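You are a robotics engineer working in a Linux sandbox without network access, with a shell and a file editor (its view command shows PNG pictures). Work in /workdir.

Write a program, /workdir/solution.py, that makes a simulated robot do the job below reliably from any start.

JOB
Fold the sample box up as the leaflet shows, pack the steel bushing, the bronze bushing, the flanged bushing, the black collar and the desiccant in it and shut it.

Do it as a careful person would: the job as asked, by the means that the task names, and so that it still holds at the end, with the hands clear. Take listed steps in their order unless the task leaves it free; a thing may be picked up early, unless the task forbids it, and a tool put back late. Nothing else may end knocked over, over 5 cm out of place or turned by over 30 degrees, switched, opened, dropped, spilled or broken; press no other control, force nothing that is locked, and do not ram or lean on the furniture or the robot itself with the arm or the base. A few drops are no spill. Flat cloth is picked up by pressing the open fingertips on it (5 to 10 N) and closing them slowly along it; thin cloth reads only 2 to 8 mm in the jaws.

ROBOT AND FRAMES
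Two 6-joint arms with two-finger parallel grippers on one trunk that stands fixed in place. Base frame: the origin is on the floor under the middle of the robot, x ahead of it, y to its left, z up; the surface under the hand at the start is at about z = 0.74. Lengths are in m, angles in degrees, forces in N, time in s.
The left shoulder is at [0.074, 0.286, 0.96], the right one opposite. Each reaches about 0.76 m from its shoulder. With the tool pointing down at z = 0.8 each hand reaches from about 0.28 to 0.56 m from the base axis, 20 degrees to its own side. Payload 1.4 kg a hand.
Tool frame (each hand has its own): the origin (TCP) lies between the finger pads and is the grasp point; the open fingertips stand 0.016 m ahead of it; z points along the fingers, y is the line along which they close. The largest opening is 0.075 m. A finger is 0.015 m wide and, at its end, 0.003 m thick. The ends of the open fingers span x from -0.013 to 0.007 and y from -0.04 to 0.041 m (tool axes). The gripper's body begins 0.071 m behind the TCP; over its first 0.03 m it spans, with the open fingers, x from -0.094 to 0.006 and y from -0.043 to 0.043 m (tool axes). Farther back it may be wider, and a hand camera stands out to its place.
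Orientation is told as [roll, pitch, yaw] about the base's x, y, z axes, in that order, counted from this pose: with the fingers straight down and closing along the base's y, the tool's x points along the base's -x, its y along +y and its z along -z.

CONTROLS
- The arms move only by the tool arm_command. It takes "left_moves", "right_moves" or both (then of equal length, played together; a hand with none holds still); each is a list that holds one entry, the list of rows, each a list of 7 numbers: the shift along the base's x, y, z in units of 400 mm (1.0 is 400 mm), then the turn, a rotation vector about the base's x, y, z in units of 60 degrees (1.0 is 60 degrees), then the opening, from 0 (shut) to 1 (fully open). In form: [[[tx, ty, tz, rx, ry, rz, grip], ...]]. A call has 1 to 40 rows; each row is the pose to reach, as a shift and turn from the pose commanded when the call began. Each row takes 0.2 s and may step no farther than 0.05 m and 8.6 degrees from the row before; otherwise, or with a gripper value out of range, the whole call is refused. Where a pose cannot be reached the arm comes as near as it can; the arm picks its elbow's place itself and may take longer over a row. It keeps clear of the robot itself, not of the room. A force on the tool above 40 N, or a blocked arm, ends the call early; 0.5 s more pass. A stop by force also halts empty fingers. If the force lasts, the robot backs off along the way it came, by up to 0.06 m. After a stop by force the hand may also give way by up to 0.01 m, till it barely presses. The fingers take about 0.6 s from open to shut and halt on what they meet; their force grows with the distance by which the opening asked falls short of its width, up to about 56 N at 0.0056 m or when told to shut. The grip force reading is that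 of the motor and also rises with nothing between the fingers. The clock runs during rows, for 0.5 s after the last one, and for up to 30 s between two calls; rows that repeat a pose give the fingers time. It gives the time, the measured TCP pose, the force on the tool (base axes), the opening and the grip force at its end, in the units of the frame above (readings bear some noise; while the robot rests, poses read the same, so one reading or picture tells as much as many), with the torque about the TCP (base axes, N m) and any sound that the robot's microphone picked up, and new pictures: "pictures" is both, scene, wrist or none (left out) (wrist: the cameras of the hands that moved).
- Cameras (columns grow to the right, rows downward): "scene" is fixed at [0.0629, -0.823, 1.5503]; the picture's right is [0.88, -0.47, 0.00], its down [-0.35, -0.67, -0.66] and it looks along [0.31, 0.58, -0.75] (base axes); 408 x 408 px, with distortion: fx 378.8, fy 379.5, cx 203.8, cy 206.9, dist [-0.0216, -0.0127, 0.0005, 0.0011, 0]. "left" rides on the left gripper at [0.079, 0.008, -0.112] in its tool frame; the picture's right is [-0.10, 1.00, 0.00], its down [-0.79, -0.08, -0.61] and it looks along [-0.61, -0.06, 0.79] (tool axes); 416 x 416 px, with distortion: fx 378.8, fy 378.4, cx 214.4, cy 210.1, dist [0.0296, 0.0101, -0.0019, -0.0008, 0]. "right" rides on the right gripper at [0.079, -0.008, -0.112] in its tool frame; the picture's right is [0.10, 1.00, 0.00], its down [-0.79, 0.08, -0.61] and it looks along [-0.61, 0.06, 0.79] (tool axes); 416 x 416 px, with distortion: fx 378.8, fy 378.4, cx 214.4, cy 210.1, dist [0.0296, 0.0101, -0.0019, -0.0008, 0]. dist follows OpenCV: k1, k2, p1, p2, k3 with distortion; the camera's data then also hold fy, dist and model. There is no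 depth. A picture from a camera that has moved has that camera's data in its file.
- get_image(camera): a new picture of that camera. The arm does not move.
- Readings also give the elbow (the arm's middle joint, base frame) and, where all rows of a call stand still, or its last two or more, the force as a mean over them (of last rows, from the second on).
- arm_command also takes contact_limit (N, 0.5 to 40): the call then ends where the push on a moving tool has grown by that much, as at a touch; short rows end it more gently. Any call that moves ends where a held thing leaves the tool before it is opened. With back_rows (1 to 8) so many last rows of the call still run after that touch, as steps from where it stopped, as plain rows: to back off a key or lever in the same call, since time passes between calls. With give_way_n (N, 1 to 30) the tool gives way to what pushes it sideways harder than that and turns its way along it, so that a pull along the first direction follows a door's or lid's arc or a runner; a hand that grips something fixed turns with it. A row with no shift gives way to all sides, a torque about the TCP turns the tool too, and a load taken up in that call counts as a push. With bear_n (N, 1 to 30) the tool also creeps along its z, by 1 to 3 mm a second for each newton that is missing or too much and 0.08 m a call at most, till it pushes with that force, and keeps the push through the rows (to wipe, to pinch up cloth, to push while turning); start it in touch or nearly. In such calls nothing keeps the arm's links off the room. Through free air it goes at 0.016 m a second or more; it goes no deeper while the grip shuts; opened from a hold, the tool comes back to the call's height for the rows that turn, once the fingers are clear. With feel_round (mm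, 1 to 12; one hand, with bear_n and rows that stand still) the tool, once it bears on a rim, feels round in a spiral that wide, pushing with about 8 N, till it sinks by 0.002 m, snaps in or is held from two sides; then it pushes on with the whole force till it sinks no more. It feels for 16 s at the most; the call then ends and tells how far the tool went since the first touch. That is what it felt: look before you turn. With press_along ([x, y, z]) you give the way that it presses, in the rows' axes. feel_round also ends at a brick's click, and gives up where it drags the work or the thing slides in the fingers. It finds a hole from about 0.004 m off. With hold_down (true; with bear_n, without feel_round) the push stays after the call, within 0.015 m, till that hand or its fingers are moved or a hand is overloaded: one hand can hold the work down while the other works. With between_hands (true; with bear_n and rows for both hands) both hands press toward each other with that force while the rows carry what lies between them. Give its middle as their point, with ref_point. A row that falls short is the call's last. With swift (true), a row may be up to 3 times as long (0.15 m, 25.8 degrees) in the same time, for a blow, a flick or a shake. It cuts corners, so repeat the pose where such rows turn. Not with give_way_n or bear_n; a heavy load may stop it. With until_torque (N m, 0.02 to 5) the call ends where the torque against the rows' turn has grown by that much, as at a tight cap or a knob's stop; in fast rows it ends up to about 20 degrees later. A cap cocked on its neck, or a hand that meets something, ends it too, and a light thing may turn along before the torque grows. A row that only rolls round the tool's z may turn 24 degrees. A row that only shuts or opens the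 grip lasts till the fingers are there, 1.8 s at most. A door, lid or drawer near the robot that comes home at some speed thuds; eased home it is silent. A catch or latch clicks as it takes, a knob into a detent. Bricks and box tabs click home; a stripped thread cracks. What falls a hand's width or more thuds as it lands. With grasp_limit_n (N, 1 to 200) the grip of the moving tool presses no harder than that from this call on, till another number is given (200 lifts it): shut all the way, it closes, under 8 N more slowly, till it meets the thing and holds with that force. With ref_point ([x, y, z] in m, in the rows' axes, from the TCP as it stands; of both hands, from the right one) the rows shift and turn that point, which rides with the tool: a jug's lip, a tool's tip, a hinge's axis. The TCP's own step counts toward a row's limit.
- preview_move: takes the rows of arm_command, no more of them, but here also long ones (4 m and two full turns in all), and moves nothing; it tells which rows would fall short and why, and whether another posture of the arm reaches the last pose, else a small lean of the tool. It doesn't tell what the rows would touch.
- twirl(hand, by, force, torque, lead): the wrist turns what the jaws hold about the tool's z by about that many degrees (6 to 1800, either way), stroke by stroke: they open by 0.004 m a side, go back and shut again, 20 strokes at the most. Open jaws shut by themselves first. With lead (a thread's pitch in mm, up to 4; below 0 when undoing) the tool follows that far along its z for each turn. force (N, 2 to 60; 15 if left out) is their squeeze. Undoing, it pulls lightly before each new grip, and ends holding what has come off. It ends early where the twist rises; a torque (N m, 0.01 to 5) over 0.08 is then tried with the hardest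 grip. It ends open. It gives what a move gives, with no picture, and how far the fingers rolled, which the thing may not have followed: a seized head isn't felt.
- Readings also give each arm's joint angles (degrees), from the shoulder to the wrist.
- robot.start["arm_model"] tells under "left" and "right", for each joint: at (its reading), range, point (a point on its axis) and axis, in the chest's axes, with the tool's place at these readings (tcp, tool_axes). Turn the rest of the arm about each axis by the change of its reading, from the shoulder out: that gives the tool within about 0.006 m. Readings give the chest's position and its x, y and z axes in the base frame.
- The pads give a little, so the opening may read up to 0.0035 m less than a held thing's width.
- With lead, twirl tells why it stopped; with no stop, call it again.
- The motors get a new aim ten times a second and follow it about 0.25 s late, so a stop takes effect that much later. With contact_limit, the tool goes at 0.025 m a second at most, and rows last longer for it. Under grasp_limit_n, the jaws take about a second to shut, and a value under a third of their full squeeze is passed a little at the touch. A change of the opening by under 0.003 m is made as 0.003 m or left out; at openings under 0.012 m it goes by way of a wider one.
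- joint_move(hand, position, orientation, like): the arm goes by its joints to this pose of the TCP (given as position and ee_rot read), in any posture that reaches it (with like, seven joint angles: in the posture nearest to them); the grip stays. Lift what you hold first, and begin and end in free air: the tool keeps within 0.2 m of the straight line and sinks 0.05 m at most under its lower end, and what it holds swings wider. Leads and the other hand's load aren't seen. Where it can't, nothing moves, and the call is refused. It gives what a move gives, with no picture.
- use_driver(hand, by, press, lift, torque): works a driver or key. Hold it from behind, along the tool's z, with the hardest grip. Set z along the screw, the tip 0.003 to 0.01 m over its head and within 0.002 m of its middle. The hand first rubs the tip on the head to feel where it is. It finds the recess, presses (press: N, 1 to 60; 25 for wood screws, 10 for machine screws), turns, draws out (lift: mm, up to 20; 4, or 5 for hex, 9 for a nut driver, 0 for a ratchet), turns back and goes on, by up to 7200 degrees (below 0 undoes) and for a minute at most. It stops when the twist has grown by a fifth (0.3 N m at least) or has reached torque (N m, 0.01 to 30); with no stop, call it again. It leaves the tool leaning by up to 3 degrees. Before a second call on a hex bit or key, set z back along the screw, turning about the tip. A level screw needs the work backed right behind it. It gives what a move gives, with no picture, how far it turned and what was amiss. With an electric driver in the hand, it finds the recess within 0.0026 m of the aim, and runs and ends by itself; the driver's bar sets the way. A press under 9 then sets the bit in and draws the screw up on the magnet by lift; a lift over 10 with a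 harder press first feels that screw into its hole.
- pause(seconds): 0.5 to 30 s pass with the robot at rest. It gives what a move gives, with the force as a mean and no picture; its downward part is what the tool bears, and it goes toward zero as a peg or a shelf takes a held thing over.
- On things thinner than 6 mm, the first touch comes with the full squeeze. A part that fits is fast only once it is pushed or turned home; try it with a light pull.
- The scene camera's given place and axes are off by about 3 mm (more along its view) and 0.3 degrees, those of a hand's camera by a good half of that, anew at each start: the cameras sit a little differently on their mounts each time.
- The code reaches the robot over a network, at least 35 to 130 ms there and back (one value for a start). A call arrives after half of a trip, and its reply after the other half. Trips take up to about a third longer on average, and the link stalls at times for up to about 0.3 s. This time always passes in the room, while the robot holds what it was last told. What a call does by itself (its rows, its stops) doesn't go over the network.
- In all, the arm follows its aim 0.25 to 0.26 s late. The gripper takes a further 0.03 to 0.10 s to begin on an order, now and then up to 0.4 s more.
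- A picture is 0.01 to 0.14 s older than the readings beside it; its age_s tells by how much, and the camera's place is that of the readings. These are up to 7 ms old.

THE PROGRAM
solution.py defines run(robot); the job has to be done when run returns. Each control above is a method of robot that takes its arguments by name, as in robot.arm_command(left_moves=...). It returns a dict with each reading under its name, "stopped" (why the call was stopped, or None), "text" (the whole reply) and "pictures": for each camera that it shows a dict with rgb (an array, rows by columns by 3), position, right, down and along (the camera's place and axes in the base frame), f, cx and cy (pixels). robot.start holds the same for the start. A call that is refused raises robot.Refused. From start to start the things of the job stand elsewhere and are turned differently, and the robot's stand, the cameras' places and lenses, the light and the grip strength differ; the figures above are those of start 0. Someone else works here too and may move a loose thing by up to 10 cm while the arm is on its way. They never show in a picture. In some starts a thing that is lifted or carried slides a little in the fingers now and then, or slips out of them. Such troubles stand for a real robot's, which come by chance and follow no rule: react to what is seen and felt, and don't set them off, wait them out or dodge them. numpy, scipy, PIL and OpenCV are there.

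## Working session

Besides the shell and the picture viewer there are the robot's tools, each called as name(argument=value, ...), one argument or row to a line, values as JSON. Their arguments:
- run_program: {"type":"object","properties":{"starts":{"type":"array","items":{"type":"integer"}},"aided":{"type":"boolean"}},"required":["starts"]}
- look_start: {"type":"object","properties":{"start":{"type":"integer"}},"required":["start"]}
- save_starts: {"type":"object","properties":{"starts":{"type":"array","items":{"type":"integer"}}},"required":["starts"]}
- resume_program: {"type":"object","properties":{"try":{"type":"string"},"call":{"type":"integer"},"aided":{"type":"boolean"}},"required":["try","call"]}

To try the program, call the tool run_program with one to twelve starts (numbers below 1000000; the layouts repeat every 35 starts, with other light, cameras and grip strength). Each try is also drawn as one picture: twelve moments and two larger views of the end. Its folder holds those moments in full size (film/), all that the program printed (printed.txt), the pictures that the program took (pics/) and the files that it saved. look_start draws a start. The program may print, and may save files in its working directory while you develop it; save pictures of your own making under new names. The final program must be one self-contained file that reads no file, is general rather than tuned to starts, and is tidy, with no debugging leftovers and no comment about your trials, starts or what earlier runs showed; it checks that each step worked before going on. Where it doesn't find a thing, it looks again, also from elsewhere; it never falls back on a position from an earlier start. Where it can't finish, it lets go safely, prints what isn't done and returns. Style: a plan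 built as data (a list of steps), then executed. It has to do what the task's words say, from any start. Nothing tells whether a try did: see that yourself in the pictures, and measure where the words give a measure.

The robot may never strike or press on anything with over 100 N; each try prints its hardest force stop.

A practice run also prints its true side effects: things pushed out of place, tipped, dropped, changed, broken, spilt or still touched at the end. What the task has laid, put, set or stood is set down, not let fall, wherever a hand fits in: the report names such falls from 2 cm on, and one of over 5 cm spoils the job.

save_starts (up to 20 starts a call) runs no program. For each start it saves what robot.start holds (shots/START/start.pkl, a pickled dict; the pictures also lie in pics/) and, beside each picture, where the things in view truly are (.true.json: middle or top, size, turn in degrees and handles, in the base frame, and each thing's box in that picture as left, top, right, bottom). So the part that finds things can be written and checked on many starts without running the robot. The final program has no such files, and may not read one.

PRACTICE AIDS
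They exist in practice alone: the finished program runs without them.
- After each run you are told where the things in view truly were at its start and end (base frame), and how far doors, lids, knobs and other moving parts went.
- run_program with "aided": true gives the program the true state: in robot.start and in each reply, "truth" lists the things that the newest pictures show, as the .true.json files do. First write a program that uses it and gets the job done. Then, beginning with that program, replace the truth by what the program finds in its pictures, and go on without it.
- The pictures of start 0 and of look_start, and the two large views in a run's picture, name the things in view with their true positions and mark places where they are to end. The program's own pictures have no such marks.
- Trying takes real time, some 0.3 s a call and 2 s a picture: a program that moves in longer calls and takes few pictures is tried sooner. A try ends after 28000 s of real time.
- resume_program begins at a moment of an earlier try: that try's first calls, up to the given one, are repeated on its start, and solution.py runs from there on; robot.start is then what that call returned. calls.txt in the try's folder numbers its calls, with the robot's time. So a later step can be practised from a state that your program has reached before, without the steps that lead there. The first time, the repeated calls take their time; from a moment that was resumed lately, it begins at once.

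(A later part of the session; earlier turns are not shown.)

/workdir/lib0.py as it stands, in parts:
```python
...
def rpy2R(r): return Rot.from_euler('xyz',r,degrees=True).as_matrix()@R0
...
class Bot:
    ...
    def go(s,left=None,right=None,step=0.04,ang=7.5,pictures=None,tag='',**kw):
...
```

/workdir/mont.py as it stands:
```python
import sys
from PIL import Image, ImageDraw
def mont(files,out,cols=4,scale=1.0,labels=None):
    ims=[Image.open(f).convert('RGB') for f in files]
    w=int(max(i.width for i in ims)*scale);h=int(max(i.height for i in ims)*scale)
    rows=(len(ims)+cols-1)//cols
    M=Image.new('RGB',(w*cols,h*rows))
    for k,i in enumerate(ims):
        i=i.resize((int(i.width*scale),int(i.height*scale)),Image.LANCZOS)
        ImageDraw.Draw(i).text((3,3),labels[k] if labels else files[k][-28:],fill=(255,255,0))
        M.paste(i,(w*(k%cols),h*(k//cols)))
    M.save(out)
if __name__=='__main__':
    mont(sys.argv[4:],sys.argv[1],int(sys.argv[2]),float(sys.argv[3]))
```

View /workdir/v/a.png

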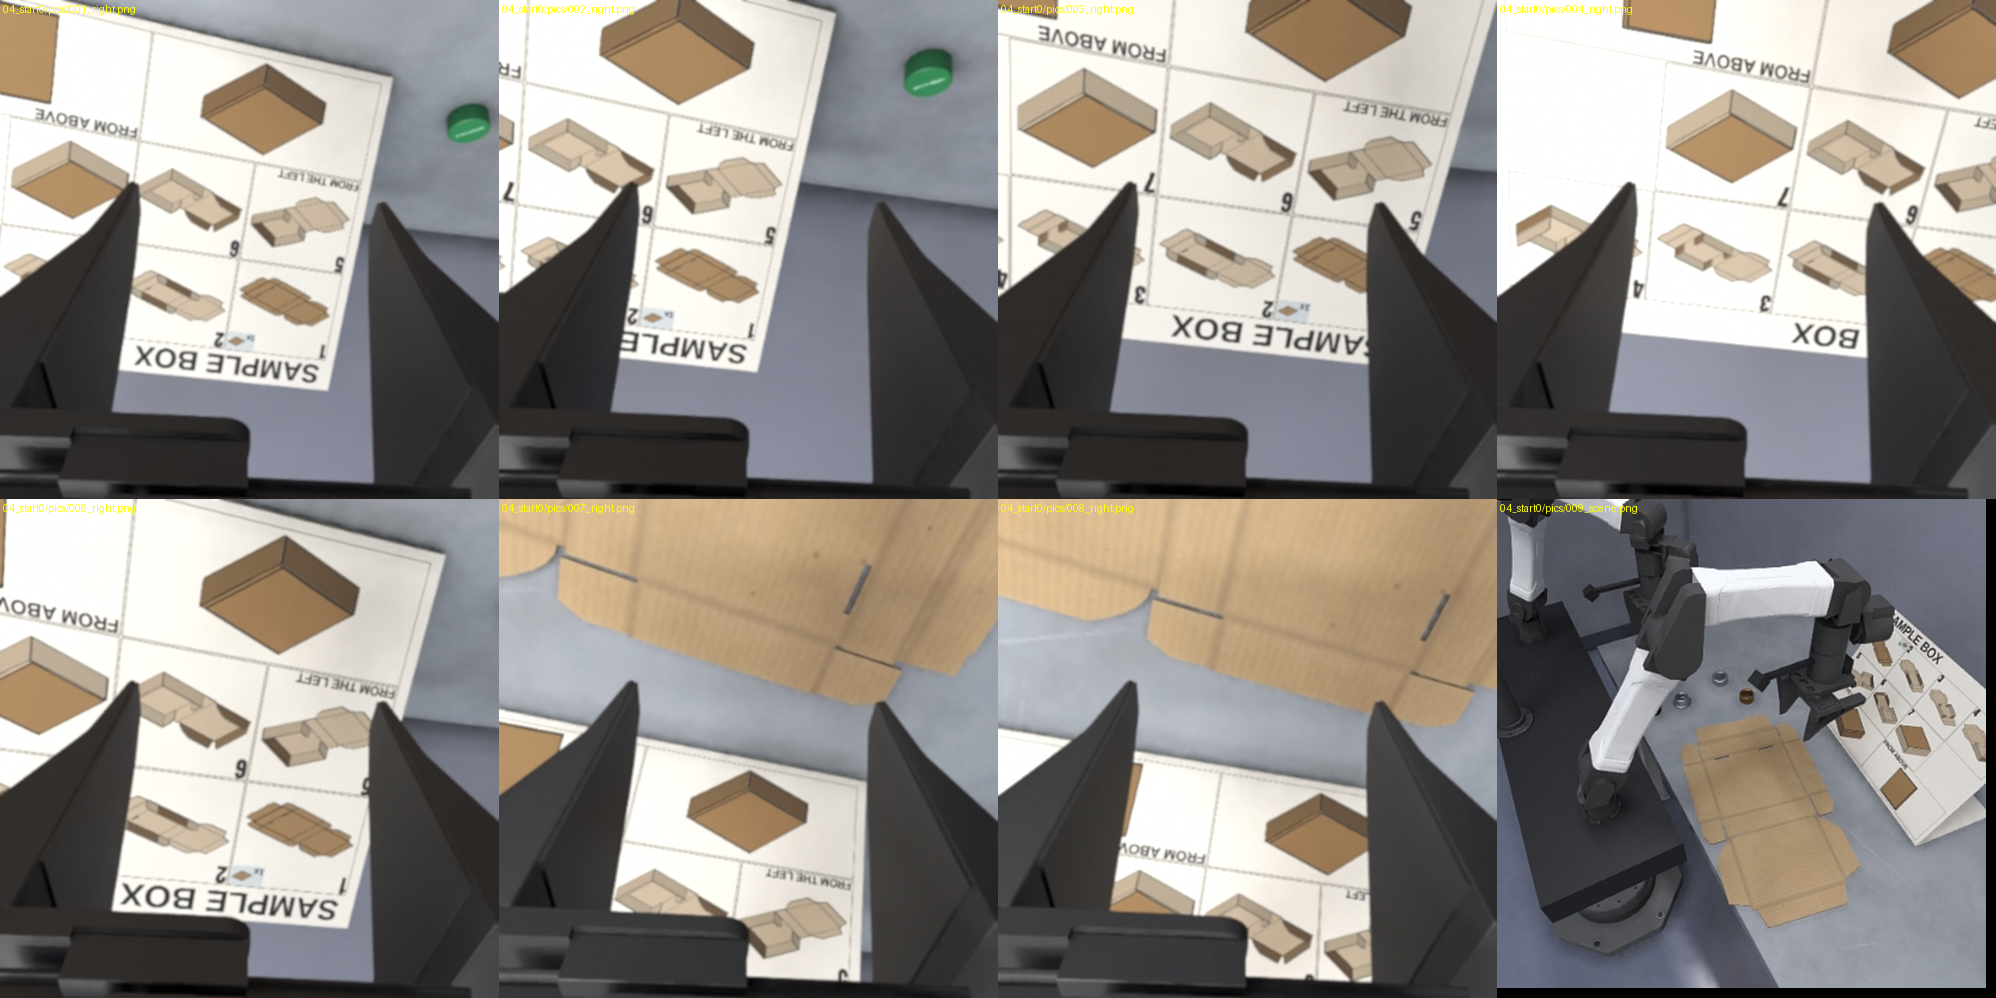

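```bash
cd /workdir; cat > exp1.py <<'E'
def run(robot):
    b=Bot(robot)
    b.go(right=[([0.5,-0.3,1.0],rpy2R([0,-45,0]))])
    for p,r in [([0.66,-0.23,1.0],[0,-62,-11]),([0.65,-0.32,1.0],[0,-62,-11]),([0.63,-0.41,1.0],[0,-62,-11]),([0.61,-0.50,1.0],[0,-62,-11]),([0.62,-0.23,0.94],[0,-58,-11]),([0.60,-0.32,0.94],[0,-58,-11]),([0.585,-0.41,0.94],[0,-58,-11])]:
        r=b.go(right=[(p,rpy2R(r))],pictures='wrist')
E
cat lib0.py exp1.py > solution.py
python3 - <<'E'
import json,numpy as np,cv2
def ray(j,u,v):
    c=json.load(open(j)); K=np.array([[c['f'],0,c['cx']],[0,c['fy'],c['cy']],[0,0,1]])
    x,y=cv2.undistortPoints(np.array([[[u,v]]],float),K,np.array(c['dist'],float))[0,0]
    return np.array(c['position']),x*np.array(c['right'])+y*np.array(c['down'])+np.array(c['along'])
def tri(a,b):
    A=np.stack([a[1],-b[1]],1);t=np.linalg.lstsq(A,b[0]-a[0],rcond=None)[0];return a[0]+t[0]*a[1],b[0]+t[1]*b[1]
s='shots/0/pics/000_scene.json'; w='runs/004_start0/pics/001_right.json'
print(tri(ray(s,982/3,266/3),ray(w,328/1.2,389/1.2)))
print(tri(ray(s,797/3,524/3),ray(w,392/1.2,77/1.2)))
o,d=ray(s,1050/3,866/3);print(o+d*(0.74-o[2])/d[2])
E
```

```text
(array([ 0.75165693, -0.20540166,  1.01743748]), array([ 0.75096663, -0.20167757,  1.02086152]))
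(array([ 0.61021272, -0.18782513,  0.75909223]), array([ 0.61857617, -0.1776732 ,  0.77302747]))
[ 0.58200174 -0.59253324  0.74      ]
```

run_program(
  starts=[0],
)

```text
start 0: the program ran to its end; ended at 12 s after 8 calls; force stops 0; side effects: none; picture: runs/005_start0/film.png
truly, at the start (base frame, m): sample box middle [0.381, -0.292, 0.741], turned 169.0 degrees; steel bushing middle [0.461, 0.037, 0.75], turned -98.0 degrees; sample box inside top [0.381, -0.293, 0.743], turned 169.0 degrees; bronze bushing middle [0.49, -0.059, 0.75], turned 61.0 degrees; flanged bushing middle [0.338, 0.009, 0.75], turned -151.0 degrees; black collar middle [0.26, 0.018, 0.748], turned 171.0 degrees; desiccant middle [0.666, -0.082, 0.75], turned -46.0 degrees; sample box back wall middle [0.361, -0.395, 0.741], turned to -0.0 degrees (shut 90.0, open 0.0); sample box front wall middle [0.402, -0.189, 0.741], turned to -0.0 degrees (shut 90.0, open 0.0); sample box right side middle [0.264, -0.268, 0.741], turned to 0.0 degrees (shut 90.0, open 0.0); sample box left side middle [0.499, -0.315, 0.741], turned to 0.0 degrees (shut 90.0, open 0.0); sample box wall top middle [0.407, -0.162, 0.741], turned to -0.0 degrees (shut 90.0, open 0.0); sample box right back ear middle [0.243, -0.371, 0.741], turned to 0.0 degrees (shut 90.0, open 0.0); sample box left back ear middle [0.478, -0.418, 0.741], turned to 0.0 degrees (shut 90.0, open 0.0); sample box right front ear middle [0.285, -0.163, 0.741], turned to -0.0 degrees (shut 90.0, open 0.0); sample box inner wall middle [0.412, -0.136, 0.741], turned to 0.0 degrees (shut 90.0, open 0.0)
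truly, at the end (base frame, m): sample box middle [0.381, -0.292, 0.741], turned 169.0 degrees; steel bushing middle [0.461, 0.037, 0.75], turned -98.0 degrees; sample box inside top [0.381, -0.293, 0.743], turned 169.0 degrees; bronze bushing middle [0.49, -0.059, 0.75], turned 61.0 degrees; flanged bushing middle [0.338, 0.009, 0.75], turned -151.0 degrees; black collar middle [0.26, 0.018, 0.748], turned 171.0 degrees; desiccant middle [0.666, -0.082, 0.75], turned -46.0 degrees; leaflet middle [0.698, -0.393, 0.873], turned -96.0 degrees; sample box left back ear middle [0.478, -0.418, 0.741], turned to 0.0 degrees (shut 90.0, open 0.0); sample box left side middle [0.499, -0.315, 0.741], turned to 0.0 degrees (shut 90.0, open 0.0); sample box left lid wing middle [0.448, -0.518, 0.741], turned to 0.0 degrees (shut 90.0, open 0.0); sample box left front ear middle [0.52, -0.21, 0.741], turned to -0.0 degrees (shut 90.0, open 0.0); sample box back wall middle [0.361, -0.395, 0.741], turned to -0.0 degrees (shut 90.0, open 0.0); sample box right front ear middle [0.285, -0.163, 0.741], turned to -0.0 degrees (shut 90.0, open 0.0); sample box inner wall middle [0.412, -0.136, 0.741], turned to 0.0 degrees (shut 90.0, open 0.0); sample box lid middle [0.341, -0.493, 0.741], turned to 0.0 degrees (shut 90.0, open 0.0)
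truly, parts that move: sample box back wall turns from 90 (shut) to 0 (open) degrees: -0 at the start, -0 to -0 on the way, -0 at the end; sample box front wall turns from 90 (shut) to 0 (open) degrees: -0 at the start, -0 to -0 on the way, -0 at the end; sample box right side turns from 90 (shut) to 0 (open) degrees: 0 at the start, 0 to 0 on the way, 0 at the end; sample box left side turns from 90 (shut) to 0 (open) degrees: 0 at the start, 0 to 0 on the way, 0 at the end; sample box wall top turns from 90 (shut) to 0 (open) degrees: -0 at the start, -0 to -0 on the way, -0 at the end; sample box right back ear turns from 90 (shut) to 0 (open) degrees: 0 at the start, 0 to 0 on the way, 0 at the end; sample box left back ear turns from 90 (shut) to 0 (open) degrees: 0 at the start, 0 to 0 on the way, 0 at the end; sample box right front ear turns from 90 (shut) to 0 (open) degrees: -0 at the start, -0 to -0 on the way, -0 at the end
 right t 1.8 p [ 0.4926 -0.2968  0.9916] err [-7.4  3.2 -8.4] rerr [0.3 3.7 1. ] F [4.9, -1.0, 1.8] w 0.0749 [0.1, 7.8, 0.0, 100.6, 30.4, 89.1, -0.5]
 right t 3.4 p [ 0.6487 -0.2292  0.9945] err [-11.3   0.8  -5.5] rerr [-0.1  2.1  2. ] F [-6.0, -1.2, -1.5] w 0.0749 [11.0, 32.9, 0.0, 76.9, 11.9, 107.5, 10.0]
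 right t 4.7 p [ 0.6492 -0.3246  0.9833] err [ -0.8  -4.6 -16.7] rerr [-0.1  2.4 -1.7] F [6.5, -0.1, 1.2] w 0.0749 [0.4, 31.7, 0.0, 81.4, 7.9, 101.6, 6.2]
 right t 6.0 p [ 0.6303 -0.4139  0.9876] err [  0.3  -3.9 -12.4] rerr [ 0.3  1.8 -1.7] F [7.2, -1.6, 1.4] w 0.0749 [-10.9, 28.8, 0.0, 85.5, 5.6, 91.7, 0.8]
 right t 7.2 p [ 0.6054 -0.5016  0.9891] err [ -4.6  -1.6 -10.9] rerr [ 0.5  1.4 -1.7] F [-2.3, 0.6, -2.4] w 0.0749 [-22.3, 28.9, 0.0, 85.2, 5.7, 81.6, -4.6]
 right t 9.2 p [ 0.6106 -0.2276  0.9334] err [-9.4  2.4 -6.6] rerr [-0.1  1.1  2.5] F [-6.1, -0.7, -2.6] w 0.0749 [11.6, 29.1, 0.0, 94.9, 0.8, 106.9, 11.1]
 right t 10.5 p [ 0.5982 -0.3222  0.9316] err [-1.8 -2.2 -8.4] rerr [-0.2  1.6 -1.7] F [5.1, -0.7, 0.9] w 0.0749 [0.6, 25.3, 0.0, 101.1, -2.1, 101.4, 7.0]
 right t 11.7 p [ 0.5835 -0.4141  0.9297] err [ -1.5  -4.1 -10.3] rerr [ 0.2  1.7 -1.9] F [5.3, -1.6, -0.6] w 0.0749 [-12.1, 24.4, 0.0, 102.9, -3.6, 90.8, 0.3]
```

```bash
cd /workdir; python3 - <<'E'
from PIL import Image
import glob
fs=sorted(glob.glob('runs/005_start0/pics/00[1-9]*.png'))
M=Image.new('RGB',(4*500,2*500))
for k,f in enumerate(fs): M.paste(Image.open(f).rotate(180).resize((500,500),Image.LANCZOS),(500*(k%4),500*(k//4)))
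M.save('v/a.png')
E
```

```text
(no output)
```

View /workdir/v/a.png

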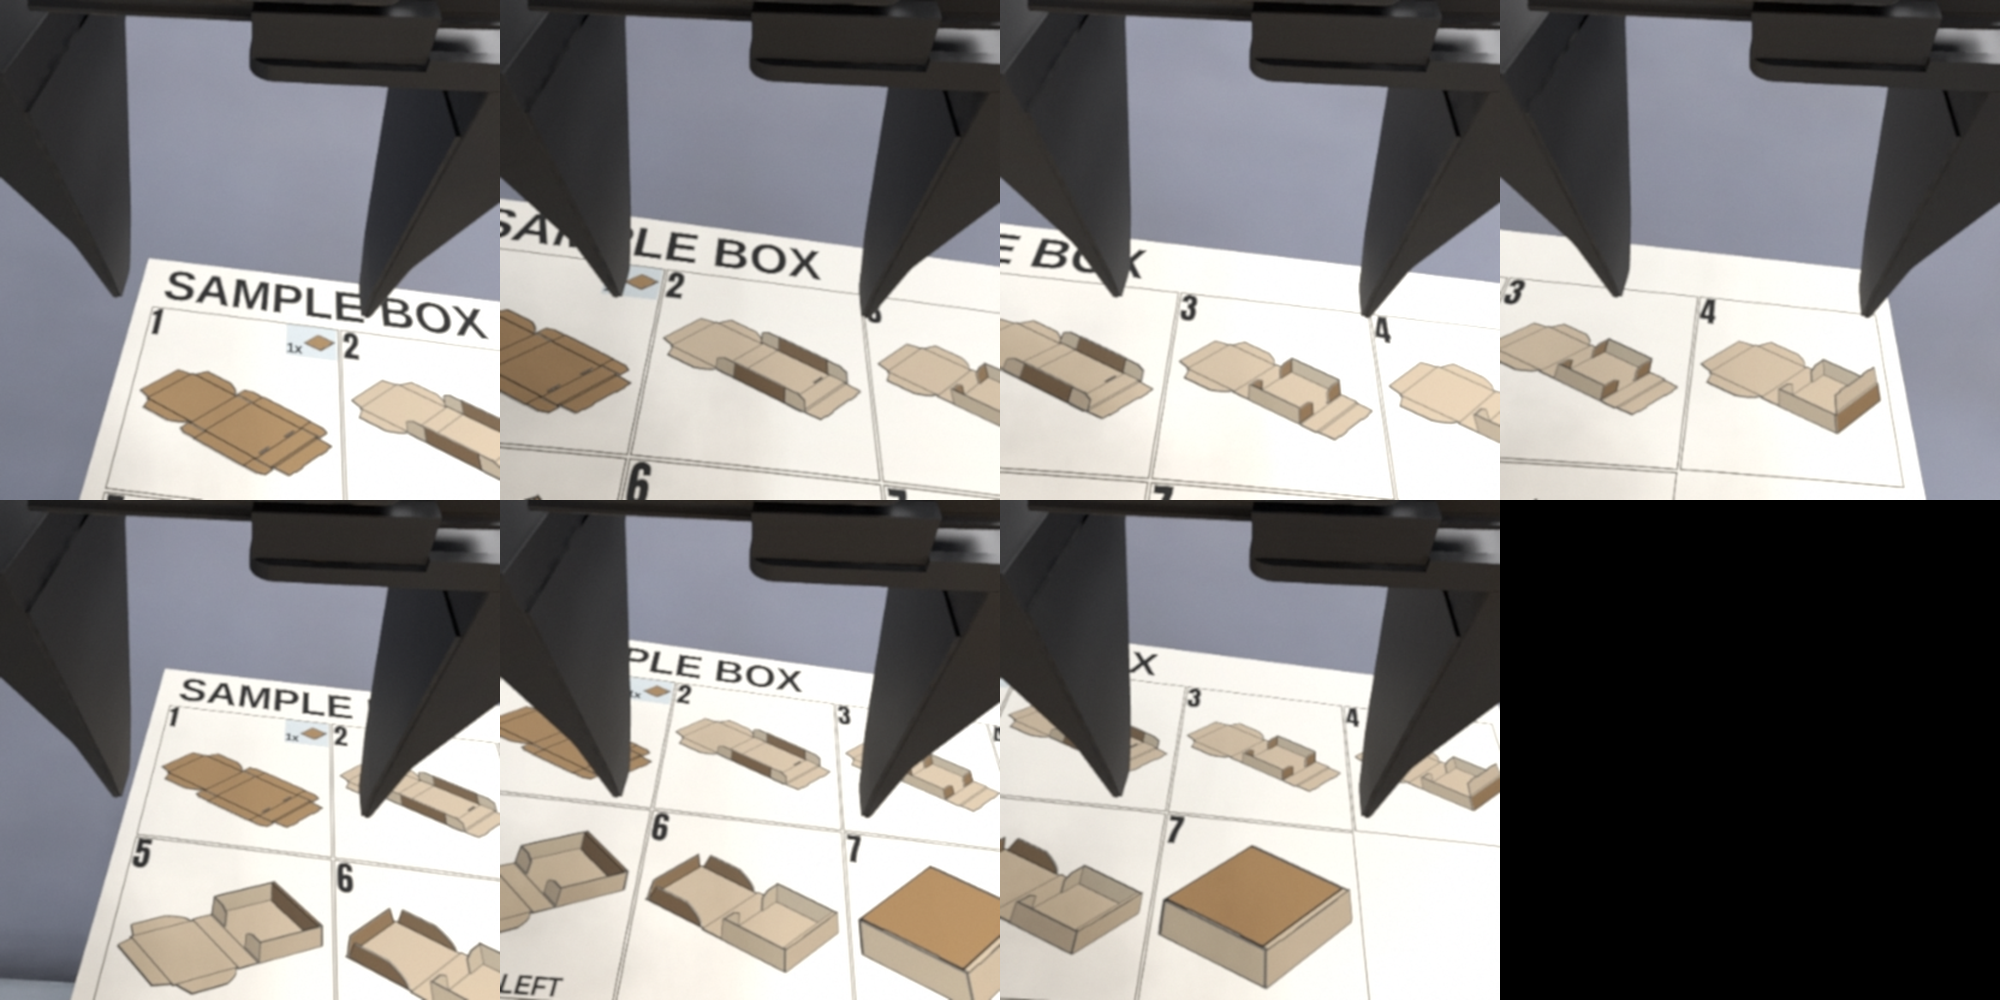

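```bash
cd /workdir
cat > kin.py <<'E'
import numpy as np
from scipy.spatial.transform import Rotation as Rot
def _rot(a,t):
    K=np.array([[0,-a[2],a[1]],[a[2],0,-a[0]],[-a[1],a[0],0]]); return np.eye(3)+np.sin(t)*K+(1-np.cos(t))*K@K
class Kin:
    IDX=[0,1,3,4,5,6]
    def __init__(s,start,h):
        m=start['arm_model'][h]; c=np.array(start['chest position'])
        s.at=np.radians(np.array(m['at'])[s.IDX]); s.rng=np.radians(np.array(m['range'])[s.IDX])
        s.pt=np.array(m['point'])[s.IDX]+c; s.ax=np.array(m['axis'])[s.IDX]; s.ax/=np.linalg.norm(s.ax,axis=1)[:,None]
        s.tcp=np.array(m['tcp'])+c; s.R=Rot.from_matrix(np.array(m['tool_axes']).T).as_matrix()
    def fk(s,q,full=False):
        R=np.eye(3);t=np.zeros(3);P=[];A=[]
        for i in range(6):
            P.append(R@s.pt[i]+t);A.append(R@s.ax[i])
            Q=_rot(s.ax[i],q[i]-s.at[i]); t=t+R@(s.pt[i]-Q@s.pt[i]); R=R@Q
        p=R@s.tcp+t
        if full: return p,R@s.R,np.array(P),np.array(A)
        return p,R@s.R
    def jac(s,q):
        p,R,P,A=s.fk(q,True); return np.vstack([np.cross(A,p-P).T,A.T])
    def ik(s,p,R,q=None,it=60):
        q=np.radians([0,30,90,50,90,0]) if q is None else np.array(q)
        for _ in range(it):
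            a,B,P,A=s.fk(q,True)
            e=np.r_[p-a,0.2*Rot.from_matrix(R@B.T).as_rotvec()]
            if np.linalg.norm(e)<1e-5:break
            J=np.vstack([np.cross(A,a-P).T,0.2*A.T])
            d=np.linalg.solve(J.T@J+1e-4*np.eye(6),J.T@e)
            q=np.clip(q+d*min(1,0.4/np.abs(d).max()),s.rng[:,0],s.rng[:,1])
        return q,np.linalg.norm(e)
    def margin(s,q): return np.degrees(np.minimum(q-s.rng[:,0],s.rng[:,1]-q).min())
E
python3 - <<'E'
import pickle,numpy as np
from kin import *
from lib0 import *
st=pickle.load(open('shots/0/start.pkl','rb'))
K={h:Kin(st,h) for h in('left','right')}
print(K['right'].fk(np.radians([-12.1,24.4,102.9,-3.6,90.8,0.3])))
print(K['right'].fk(np.radians([0,0,90,0,90,0]),True))
# reach of right arm at z=.76 vs radial distance & outward tilt
for z in(0.76,0.85,0.95):
  for tilt in(30,15,0,-15,-30,-45,-60,-75):
    ok=[r for r in np.arange(0.1,0.8,0.02) if K['right'].ik(np.array([0.06+r,-0.3,z]),rpy2R([0,tilt,0]))[1]<1e-3]
    print(z,tilt,(round(ok[0],2),round(ok[-1],2)) if ok else None)
# camera looking poses
for p,r in [([0.42,0.08,0.93],[0,-50,-90]),([0.42,0.08,0.9],[0,-50,-90])]:
    q,e=K['left'].ik(np.array(p),rpy2R(r));print(np.degrees(q),e)
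E
```

```text
(array([ 0.5835, -0.4144,  0.9296]), array([[-0.5414,  0.2237,  0.8105],
       [ 0.1213,  0.9747, -0.188 ],
       [-0.832 , -0.0034, -0.5548]]))
(array([ 0.5654, -0.3001,  1.2398]), array([[-0.    , -0.0001,  1.    ],
       [-0.    ,  1.    ,  0.0001],
       [-1.    , -0.    , -0.    ]]), array([[ 0.0601, -0.3001,  0.9191],
       [ 0.0801, -0.3001,  0.96  ],
       [ 0.0801, -0.3001,  1.2241],
       [ 0.3252, -0.3001,  1.284 ],
       [ 0.3991, -0.3   ,  1.3234],
       [ 0.4345, -0.3   ,  1.2839]]), array([[ 0.    ,  0.    ,  1.    ],
       [-0.0001,  1.    ,  0.    ],
       [-0.0001,  1.    ,  0.    ],
       [-0.0001,  1.    , -0.    ],
       [ 0.    ,  0.    , -1.    ],
       [ 1.    ,  0.0001, -0.    ]]))
0.76 30 (np.float64(0.1), np.float64(0.34))
0.76 15 (np.float64(0.1), np.float64(0.42))
0.76 0 (np.float64(0.1), np.float64(0.48))
0.76 -15 (np.float64(0.12), np.float64(0.54))
0.76 -30 (np.float64(0.2), np.float64(0.6))
0.76 -45 (np.float64(0.26), np.float64(0.66))
0.76 -60 (np.float64(0.32), np.float64(0.72))
0.76 -75 (np.float64(0.46), np.float64(0.74))
0.85 30 (np.float64(0.1), np.float64(0.3))
0.85 15 (np.float64(0.1), np.float64(0.4))
0.85 0 (np.float64(0.1), np.float64(0.46))
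0.85 -15 (np.float64(0.1), np.float64(0.54))
0.85 -30 (np.float64(0.1), np.float64(0.6))
0.85 -45 (np.float64(0.14), np.float64(0.66))
0.85 -60 (np.float64(0.28), np.float64(0.72))
0.85 -75 (np.float64(0.34), np.float64(0.74))
0.95 30 (np.float64(0.1), np.float64(0.16))
0.95 15 (np.float64(0.1), np.float64(0.3))
0.95 0 (np.float64(0.1), np.float64(0.4))
0.95 -15 (np.float64(0.1), np.float64(0.5))
0.95 -30 (np.float64(0.1), np.float64(0.56))
0.95 -45 (np.float64(0.1), np.float64(0.64))
0.95 -60 (np.float64(0.16), np.float64(0.7))
0.95 -75 (np.float64(0.22), np.float64(0.74))
[ 18.5359  20.0735  99.3637  39.801   43.4193 -62.4539] 2.6706787502500444e-06
[ 18.5359  22.1793 103.622   33.437   43.4193 -62.454 ] 2.4901939838409692e-06
```

```bash
cd /workdir; cat > exp1.py <<'E'
def run(robot):
    b=Bot(robot)
    b.go(left=[([0.36,0.15,0.97],rpy2R([0,-20,-45])),([0.38,0.02,0.95],rpy2R([0,-65,-90]))],right=[([0.38,-0.2,0.95],rpy2R([0,0,0]))])
    b.go(right=[([0.38,-0.09,0.90],rpy2R([0,0,0]))])
    for g in (1,0):
      for yaw in (0,45,90,-45,-88):
        b.go(right=[([0.38,-0.09-0.03*(yaw>0),0.90],rpy2R([0,0,yaw]),g)]*2,left=[(None,None)],pictures='wrist')
E
cat lib0.py exp1.py > solution.py
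```

```text
(no output)
```

run_program(
  starts=[0],
)

```text
start 0: the program ran to its end; ended at 31 s after 12 calls; force stops 0; side effects: none; picture: runs/006_start0/film.png
truly, at the start (base frame, m): sample box middle [0.381, -0.292, 0.741], turned 169.0 degrees; steel bushing middle [0.461, 0.037, 0.75], turned -98.0 degrees; sample box inside top [0.381, -0.293, 0.743], turned 169.0 degrees; bronze bushing middle [0.49, -0.059, 0.75], turned 61.0 degrees; flanged bushing middle [0.338, 0.009, 0.75], turned -151.0 degrees; black collar middle [0.26, 0.018, 0.748], turned 171.0 degrees; desiccant middle [0.666, -0.082, 0.75], turned -46.0 degrees; sample box back wall middle [0.361, -0.395, 0.741], turned to -0.0 degrees (shut 90.0, open 0.0); sample box front wall middle [0.402, -0.189, 0.741], turned to -0.0 degrees (shut 90.0, open 0.0); sample box right side middle [0.264, -0.268, 0.741], turned to 0.0 degrees (shut 90.0, open 0.0); sample box left side middle [0.499, -0.315, 0.741], turned to 0.0 degrees (shut 90.0, open 0.0); sample box wall top middle [0.407, -0.162, 0.741], turned to -0.0 degrees (shut 90.0, open 0.0); sample box right back ear middle [0.243, -0.371, 0.741], turned to 0.0 degrees (shut 90.0, open 0.0); sample box left back ear middle [0.478, -0.418, 0.741], turned to 0.0 degrees (shut 90.0, open 0.0); sample box right front ear middle [0.285, -0.163, 0.741], turned to -0.0 degrees (shut 90.0, open 0.0); sample box inner wall middle [0.412, -0.136, 0.741], turned to 0.0 degrees (shut 90.0, open 0.0)
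truly, at the end (base frame, m): sample box middle [0.381, -0.292, 0.741], turned 169.0 degrees; steel bushing middle [0.461, 0.037, 0.75], turned -98.0 degrees; sample box inside top [0.381, -0.293, 0.743], turned 169.0 degrees; bronze bushing middle [0.49, -0.059, 0.75], turned 61.0 degrees; flanged bushing middle [0.338, 0.009, 0.75], turned -151.0 degrees; black collar middle [0.26, 0.018, 0.748], turned 171.0 degrees; desiccant middle [0.666, -0.082, 0.75], turned -46.0 degrees; sample box inner wall middle [0.412, -0.136, 0.741], turned to 0.0 degrees (shut 90.0, open 0.0); sample box wall top middle [0.407, -0.162, 0.741], turned to -0.0 degrees (shut 90.0, open 0.0); sample box front wall middle [0.402, -0.189, 0.741], turned to -0.0 degrees (shut 90.0, open 0.0); sample box right front ear middle [0.285, -0.163, 0.741], turned to -0.0 degrees (shut 90.0, open 0.0); sample box left front ear middle [0.52, -0.21, 0.741], turned to -0.0 degrees (shut 90.0, open 0.0); sample box right side middle [0.264, -0.268, 0.741], turned to 0.0 degrees (shut 90.0, open 0.0); sample box left side middle [0.499, -0.315, 0.741], turned to 0.0 degrees (shut 90.0, open 0.0); sample box back wall middle [0.361, -0.395, 0.741], turned to -0.0 degrees (shut 90.0, open 0.0); sample box right back ear middle [0.243, -0.371, 0.741], turned to 0.0 degrees (shut 90.0, open 0.0)
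truly, parts that move: sample box back wall turns from 90 (shut) to 0 (open) degrees: -0 at the start, -0 to -0 on the way, -0 at the end; sample box front wall turns from 90 (shut) to 0 (open) degrees: -0 at the start, -0 to -0 on the way, -0 at the end; sample box right side turns from 90 (shut) to 0 (open) degrees: 0 at the start, 0 to 0 on the way, 0 at the end; sample box left side turns from 90 (shut) to 0 (open) degrees: 0 at the start, 0 to 0 on the way, 0 at the end; sample box wall top turns from 90 (shut) to 0 (open) degrees: -0 at the start, -0 to -0 on the way, -0 at the end; sample box right back ear turns from 90 (shut) to 0 (open) degrees: 0 at the start, 0 to 0 on the way, 0 at the end; sample box left back ear turns from 90 (shut) to 0 (open) degrees: 0 at the start, 0 to 0 on the way, 0 at the end; sample box right front ear turns from 90 (shut) to 0 (open) degrees: -0 at the start, -0 to -0 on the way, -0 at the end
749 [30.7, 33.2, 0.0, 80.8, 66.9, 89.6, -12.9]
 left t 10.6 p [0.3798 0.0194 0.9564] err [-0.2 -0.6  6.4] rerr [ 0.4 -0.4  0.6] F [0.4, -0.2, 1.2] w 0.0749 [25.2, 10.5, 0.0, 116.0, 10.8, 35.7, -41.8]
 right t 10.6 p [ 0.3793 -0.121   0.8942] err [-0.7 -1.  -5.8] rerr [-0.4  1.3 -1.3] F [5.2, 2.0, 0.4] w 0.0749 [34.7, 29.4, 0.0, 87.2, 64.7, 89.6, -54.0]
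 left t 15.0 p [0.3798 0.0196 0.956 ] err [-0.2 -0.4  6. ] rerr [ 0.4 -0.4  0.7] F [-0.6, 0.3, 1.3] w 0.0749 [25.2, 10.5, 0.0, 116.1, 10.8, 35.7, -41.8]
 right t 15.0 p [ 0.3772 -0.0877  0.8939] err [-2.8  2.3 -6.1] rerr [-0.3  1.4  1.6] F [4.6, 3.8, -0.3] w 0.0749 [27.4, 30.3, 0.0, 85.9, 65.2, 89.6, 70.7]
 left t 17.1 p [0.3798 0.0197 0.9559] err [-0.2 -0.3  5.9] rerr [ 0.5 -0.3  0.6] F [0.5, -0.5, 1.5] w 0.0749 [25.1, 10.5, 0.0, 116.1, 10.8, 35.7, -41.8]
 right t 17.1 p [ 0.3802 -0.0888  0.8945] err [ 0.2  1.2 -5.5] rerr [-0.4  1.4  1. ] F [4.8, 2.2, -0.1] w 0.0749 [27.2, 23.6, 0.0, 95.5, 62.3, 89.7, 114.3]
 left t 20.3 p [0.3798 0.0199 0.9555] err [-0.2 -0.1  5.5] rerr [ 0.5 -0.3  0.6] F [-0.6, -0.4, 1.7] w 0.0749 [25.1, 10.6, 0.0, 116.1, 10.8, 35.7, -41.8]
 right t 20.3 p [ 0.3792 -0.091   0.9031] err [-0.8 -1.   3.1] rerr [ 0.6 -0.3 -1.4] F [-5.3, -4.7, -1.7] w 0.0 [29.6, 33.6, 0.0, 78.4, 67.4, 89.6, 31.0]
 left t 22.6 p [0.3798 0.0201 0.9553] err [-0.2  0.1  5.3] rerr [ 0.5 -0.3  0.7] F [-1.0, 0.0, 1.9] w 0.0749 [25.1, 10.6, 0.0, 116.1, 10.8, 35.7, -41.8]
 right t 22.6 p [ 0.3821 -0.1198  0.8984] err [ 2.1  0.2 -1.6] rerr [ 0.   0.7 -1.3] F [4.5, 1.7, 1.0] w 0.0 [30.6, 33.5, 0.0, 79.8, 67.3, 89.6, -13.1]
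 left t 24.6 p [0.3797 0.0202 0.9552] err [-0.3  0.2  5.2] rerr [ 0.5 -0.3  0.6] F [0.9, 0.6, 2.0] w 0.0749 [25.1, 10.6, 0.0, 116.2, 10.7, 35.7, -41.8]
 right t 24.6 p [ 0.3791 -0.1203  0.8949] err [-0.9 -0.3 -5.1] rerr [-0.4  1.2 -1.3] F [5.4, 3.1, 0.3] w 0.0 [34.8, 29.4, 0.0, 87.0, 64.8, 89.6, -53.9]
 left t 29.1 p [0.3797 0.0203 0.9548] err [-0.3  0.3  4.8] rerr [ 0.5 -0.2  0.7] F [-1.0, -0.2, 0.5] w 0.0749 [25.1, 10.6, 0.0, 116.2, 10.7, 35.7, -41.9]
 right t 29.1 p [ 0.3766 -0.089   0.8948] err [-3.4  1.  -5.2] rerr [-0.2  1.2  1.4] F [4.4, 2.2, 0.9] w 0.0 [27.2, 29.8, 0.0, 86.4, 65.0, 89.7, 70.8]
 left t 31.1 p [0.3794 0.0204 0.9546] err [-0.6  0.4  4.6] rerr [ 0.5 -0.2  0.7] F [-0.2, -0.2, 2.3] w 0.0749 [25.1, 10.6, 0.0, 116.2, 10.7, 35.7, -41.9]
 right t 31.1 p [ 0.3791 -0.0903  0.8955] err [-0.9 -0.3 -4.5] rerr [-0.3  1.3  1. ] F [4.7, 2.5, 0.2] w 0.0 [27.1, 23.1, 0.0, 96.0, 62.1, 89.7, 114.1]
```

```bash
cd /workdir; python3 - <<'E'
from PIL import Image
import glob
fs=sorted(glob.glob('runs/006_start0/pics/0*_left.png'))[1:]
print(fs)
M=Image.new('RGB',(5*400,2*400))
for k,f in enumerate(fs): M.paste(Image.open(f).rotate(180).point(lambda v:int(255*(v/255)**0.6)).resize((400,400),Image.LANCZOS),(400*(k%5),400*(k//5)))
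M.save('v/a.png')
E
```

```text
['runs/006_start0/pics/004_left.png', 'runs/006_start0/pics/005_left.png', 'runs/006_start0/pics/006_left.png', 'runs/006_start0/pics/008_left.png', 'runs/006_start0/pics/009_left.png', 'runs/006_start0/pics/011_left.png', 'runs/006_start0/pics/012_left.png', 'runs/006_start0/pics/014_left.png', 'runs/006_start0/pics/015_left.png', 'runs/006_start0/pics/017_left.png']
```

View /workdir/v/a.png

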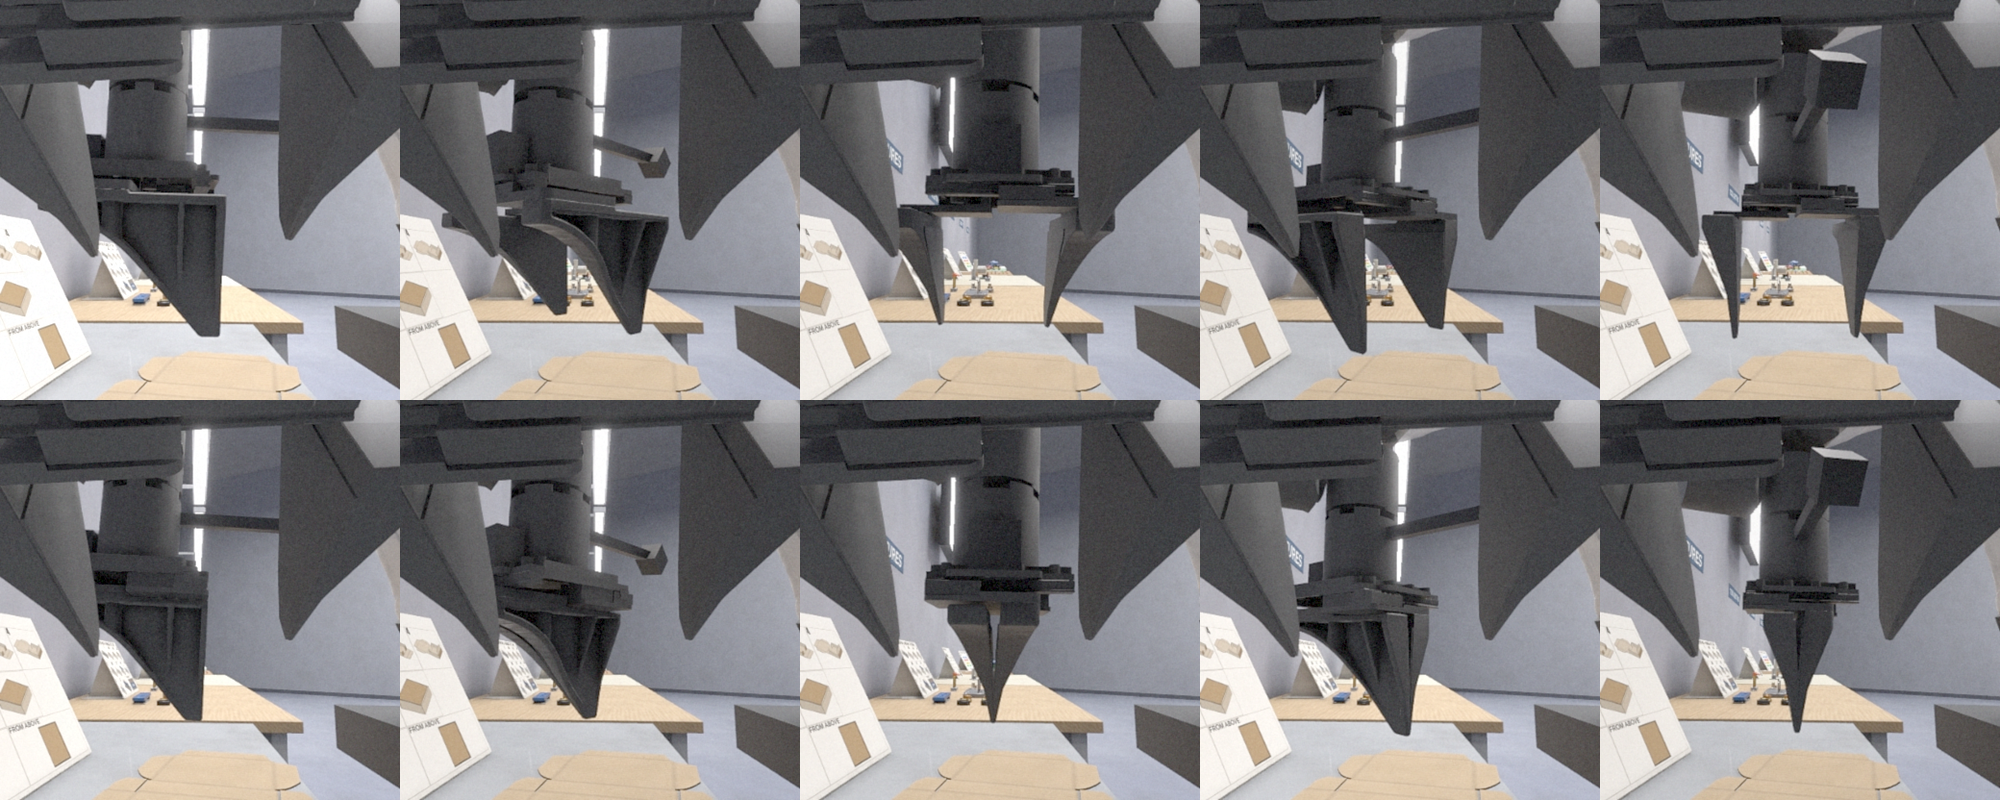

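```bash
cd /workdir; cat > camutil.py <<'E'
import json,numpy as np,cv2
def load(png):
    c=json.load(open(png[:-4]+'.json')); c['rgb']=cv2.imread(png)[:,:,::-1].copy(); return c
def KD(c): return np.array([[c['f'],0,c['cx']],[0,c['fy'],c['cy']],[0,0,1.]]),np.array(c['dist'],float)
def proj(c,P):
    K,D=KD(c); R=np.array([c['right'],c['down'],c['along']]); Q=(np.asarray(P,float).reshape(-1,3)-np.array(c['position']))@R.T
    x=Q[:,0]/Q[:,2];y=Q[:,1]/Q[:,2];r=x*x+y*y;k=1+D[0]*r+D[1]*r*r
    u=x*k+2*D[2]*x*y+D[3]*(r+2*x*x);v=y*k+D[2]*(r+2*y*y)+2*D[3]*x*y
    o=np.stack([K[0,0]*u+K[0,2],K[1,1]*v+K[1,2]],1); o[(Q[:,2]<0.01)|(r>1.5)]=-1e4
    return o
def rect(c,o,ex,ey,w,h,res):
    u,v=np.meshgrid(np.arange(w),np.arange(h)); P=np.array(o)+res*(u[...,None]*np.array(ex)+v[...,None]*np.array(ey))
    m=proj(c,P).reshape(h,w,2).astype(np.float32); return cv2.remap(c['rgb'],m[...,0],m[...,1],cv2.INTER_CUBIC)
def grid(im,step,x0,y0,dx,dy):
    im=im.copy()
    for k,u in enumerate(range(0,im.shape[1],step)):
        im[:,u]=im[:,u]*0.6+np.array([0,100,100]);cv2.putText(im,str(x0+k*dx),(u+1,10),0,0.35,(255,0,0))
    for k,v in enumerate(range(0,im.shape[0],step)):
        im[v]=im[v]*0.6+np.array([0,100,100]);cv2.putText(im,str(y0+k*dy),(1,v-1),0,0.35,(255,0,0))
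    return im
E
python3 - <<'E'
from camutil import *
out=[]
for f,y,x in(('011',-0.091,0.3792),('009',-0.0888,0.3802),('017',-0.0903,0.3791)):
    c=load(f'runs/006_start0/pics/{f}_left.png'); c['rgb']=(255*(c['rgb']/255)**0.6).astype(np.uint8)
    out.append(grid(rect(c,[x+0.08,y,1.05],[-1,0,0],[0,0,-1],600,800,0.00025),40,-80,-150,10,10))
cv2.imwrite('v/a.png',np.hstack(out)[:,:,::-1])
E
```

```text
(no output)
```

View /workdir/v/a.png

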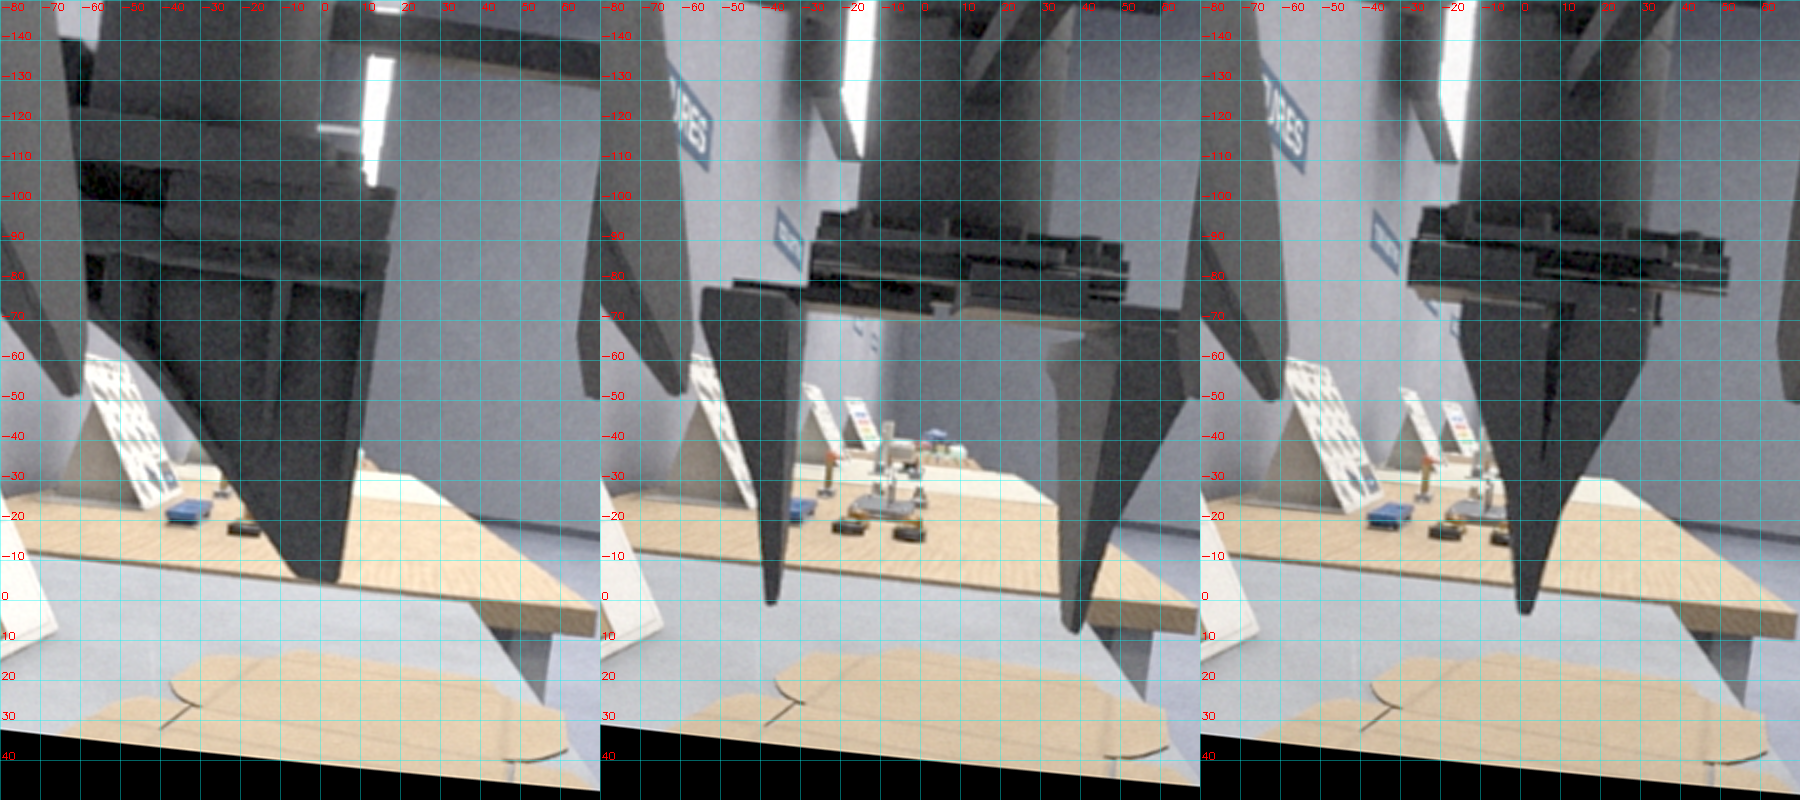

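```bash
cd /workdir
cat > truthutil.py <<'E'
import json,numpy as np
def truth_pose(things):
    d={x['name']:x for x in things}; c=np.array(d['sample box']['centre'])
    A=[];B=[]
    M={'back wall':[0,-.1053],'front wall':[0,.1053],'right side':[-.1202,0],'left side':[.1202,0],'wall top':[0,.1322],'inner wall':[0,.1585],'right back ear':[-.12,-.1047],'right front ear':[-.12,.1074],'left front ear':[.12,.1074],'left back ear':[.12,-.1047],'lid':[0,-.2051],'right lid wing':[-.1101,-.2083]}
    A.append([0,0]);B.append(c[:2])
    for k,v in M.items():
        if 'sample box '+k in d: A.append(v);B.append(d['sample box '+k]['centre'][:2])
    A=np.array(A)@[1,1j];B=np.array(B)@[1,1j]
    r=np.sum((B-B.mean())*np.conj(A-A.mean()));r/=abs(r);t=B.mean()-r*A.mean()
    return np.array([t.real,t.imag]),np.angle(r)
def start_things(s):
    out={}
    for c in('scene','left','right'):
        for x in json.load(open(f'shots/{s}/pics/000_{c}.true.json'))['things']: out[x['name']]=x
    return list(out.values())
E
python3 - <<'E'
from camutil import *
from truthutil import *
ims=[]
for s in range(35):
    c=load(f'shots/{s}/pics/000_scene.png'); t,a=truth_pose(start_things(s))
    ex=np.array([np.cos(a),np.sin(a),0]);ey=np.array([-np.sin(a),np.cos(a),0])
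    im=rect(c,np.r_[t,0.742]-0.36*ey+0.18*ex,ey,-ex,1160,720,0.0005).astype(np.float32)
    ims.append(im)
def feat(im): return cv2.GaussianBlur((im[...,0]-im[...,2])/(im.sum(2)/3+10),(0,0),2)
ref=np.median([feat(i) for i in ims],0).astype(np.float32)
out=[];ws=[]
for im in ims:
    W=np.eye(2,3,dtype=np.float32)
    try: cc,W=cv2.findTransformECC(ref,feat(im),W,cv2.MOTION_EUCLIDEAN,(3,50,1e-5))
    except Exception: continue
    ws.append([W[0,2]+W[0,0]*720+W[0,1]*360-720,W[1,2]+W[1,0]*720+W[1,1]*360-360,np.degrees(W[1,0])])
    o=cv2.warpAffine(im,W,(1160,720),flags=cv2.INTER_LINEAR+cv2.WARP_INVERSE_MAP); o=o/np.median(o[200:500,200:400],axis=(0,1))*[190,160,120]
    if cc>0.88: out.append(o)
print(len(out),np.std(ws,0),np.mean(ws,0))
m=np.median(out,0); np.save('v/blank_avg.npy',m)
m=np.clip((m-120)*2+130,0,255).astype(np.uint8)
m=cv2.resize(m,None,fx=1.5,fy=1.5)
cv2.imwrite('v/a.png',grid(m,60,-360,180,20,-20)[:,:,::-1])
E
```

```text
32 [ 9.932312 10.122952  0.351067] [ 0.6922625  -1.6516724   0.00570154]
```

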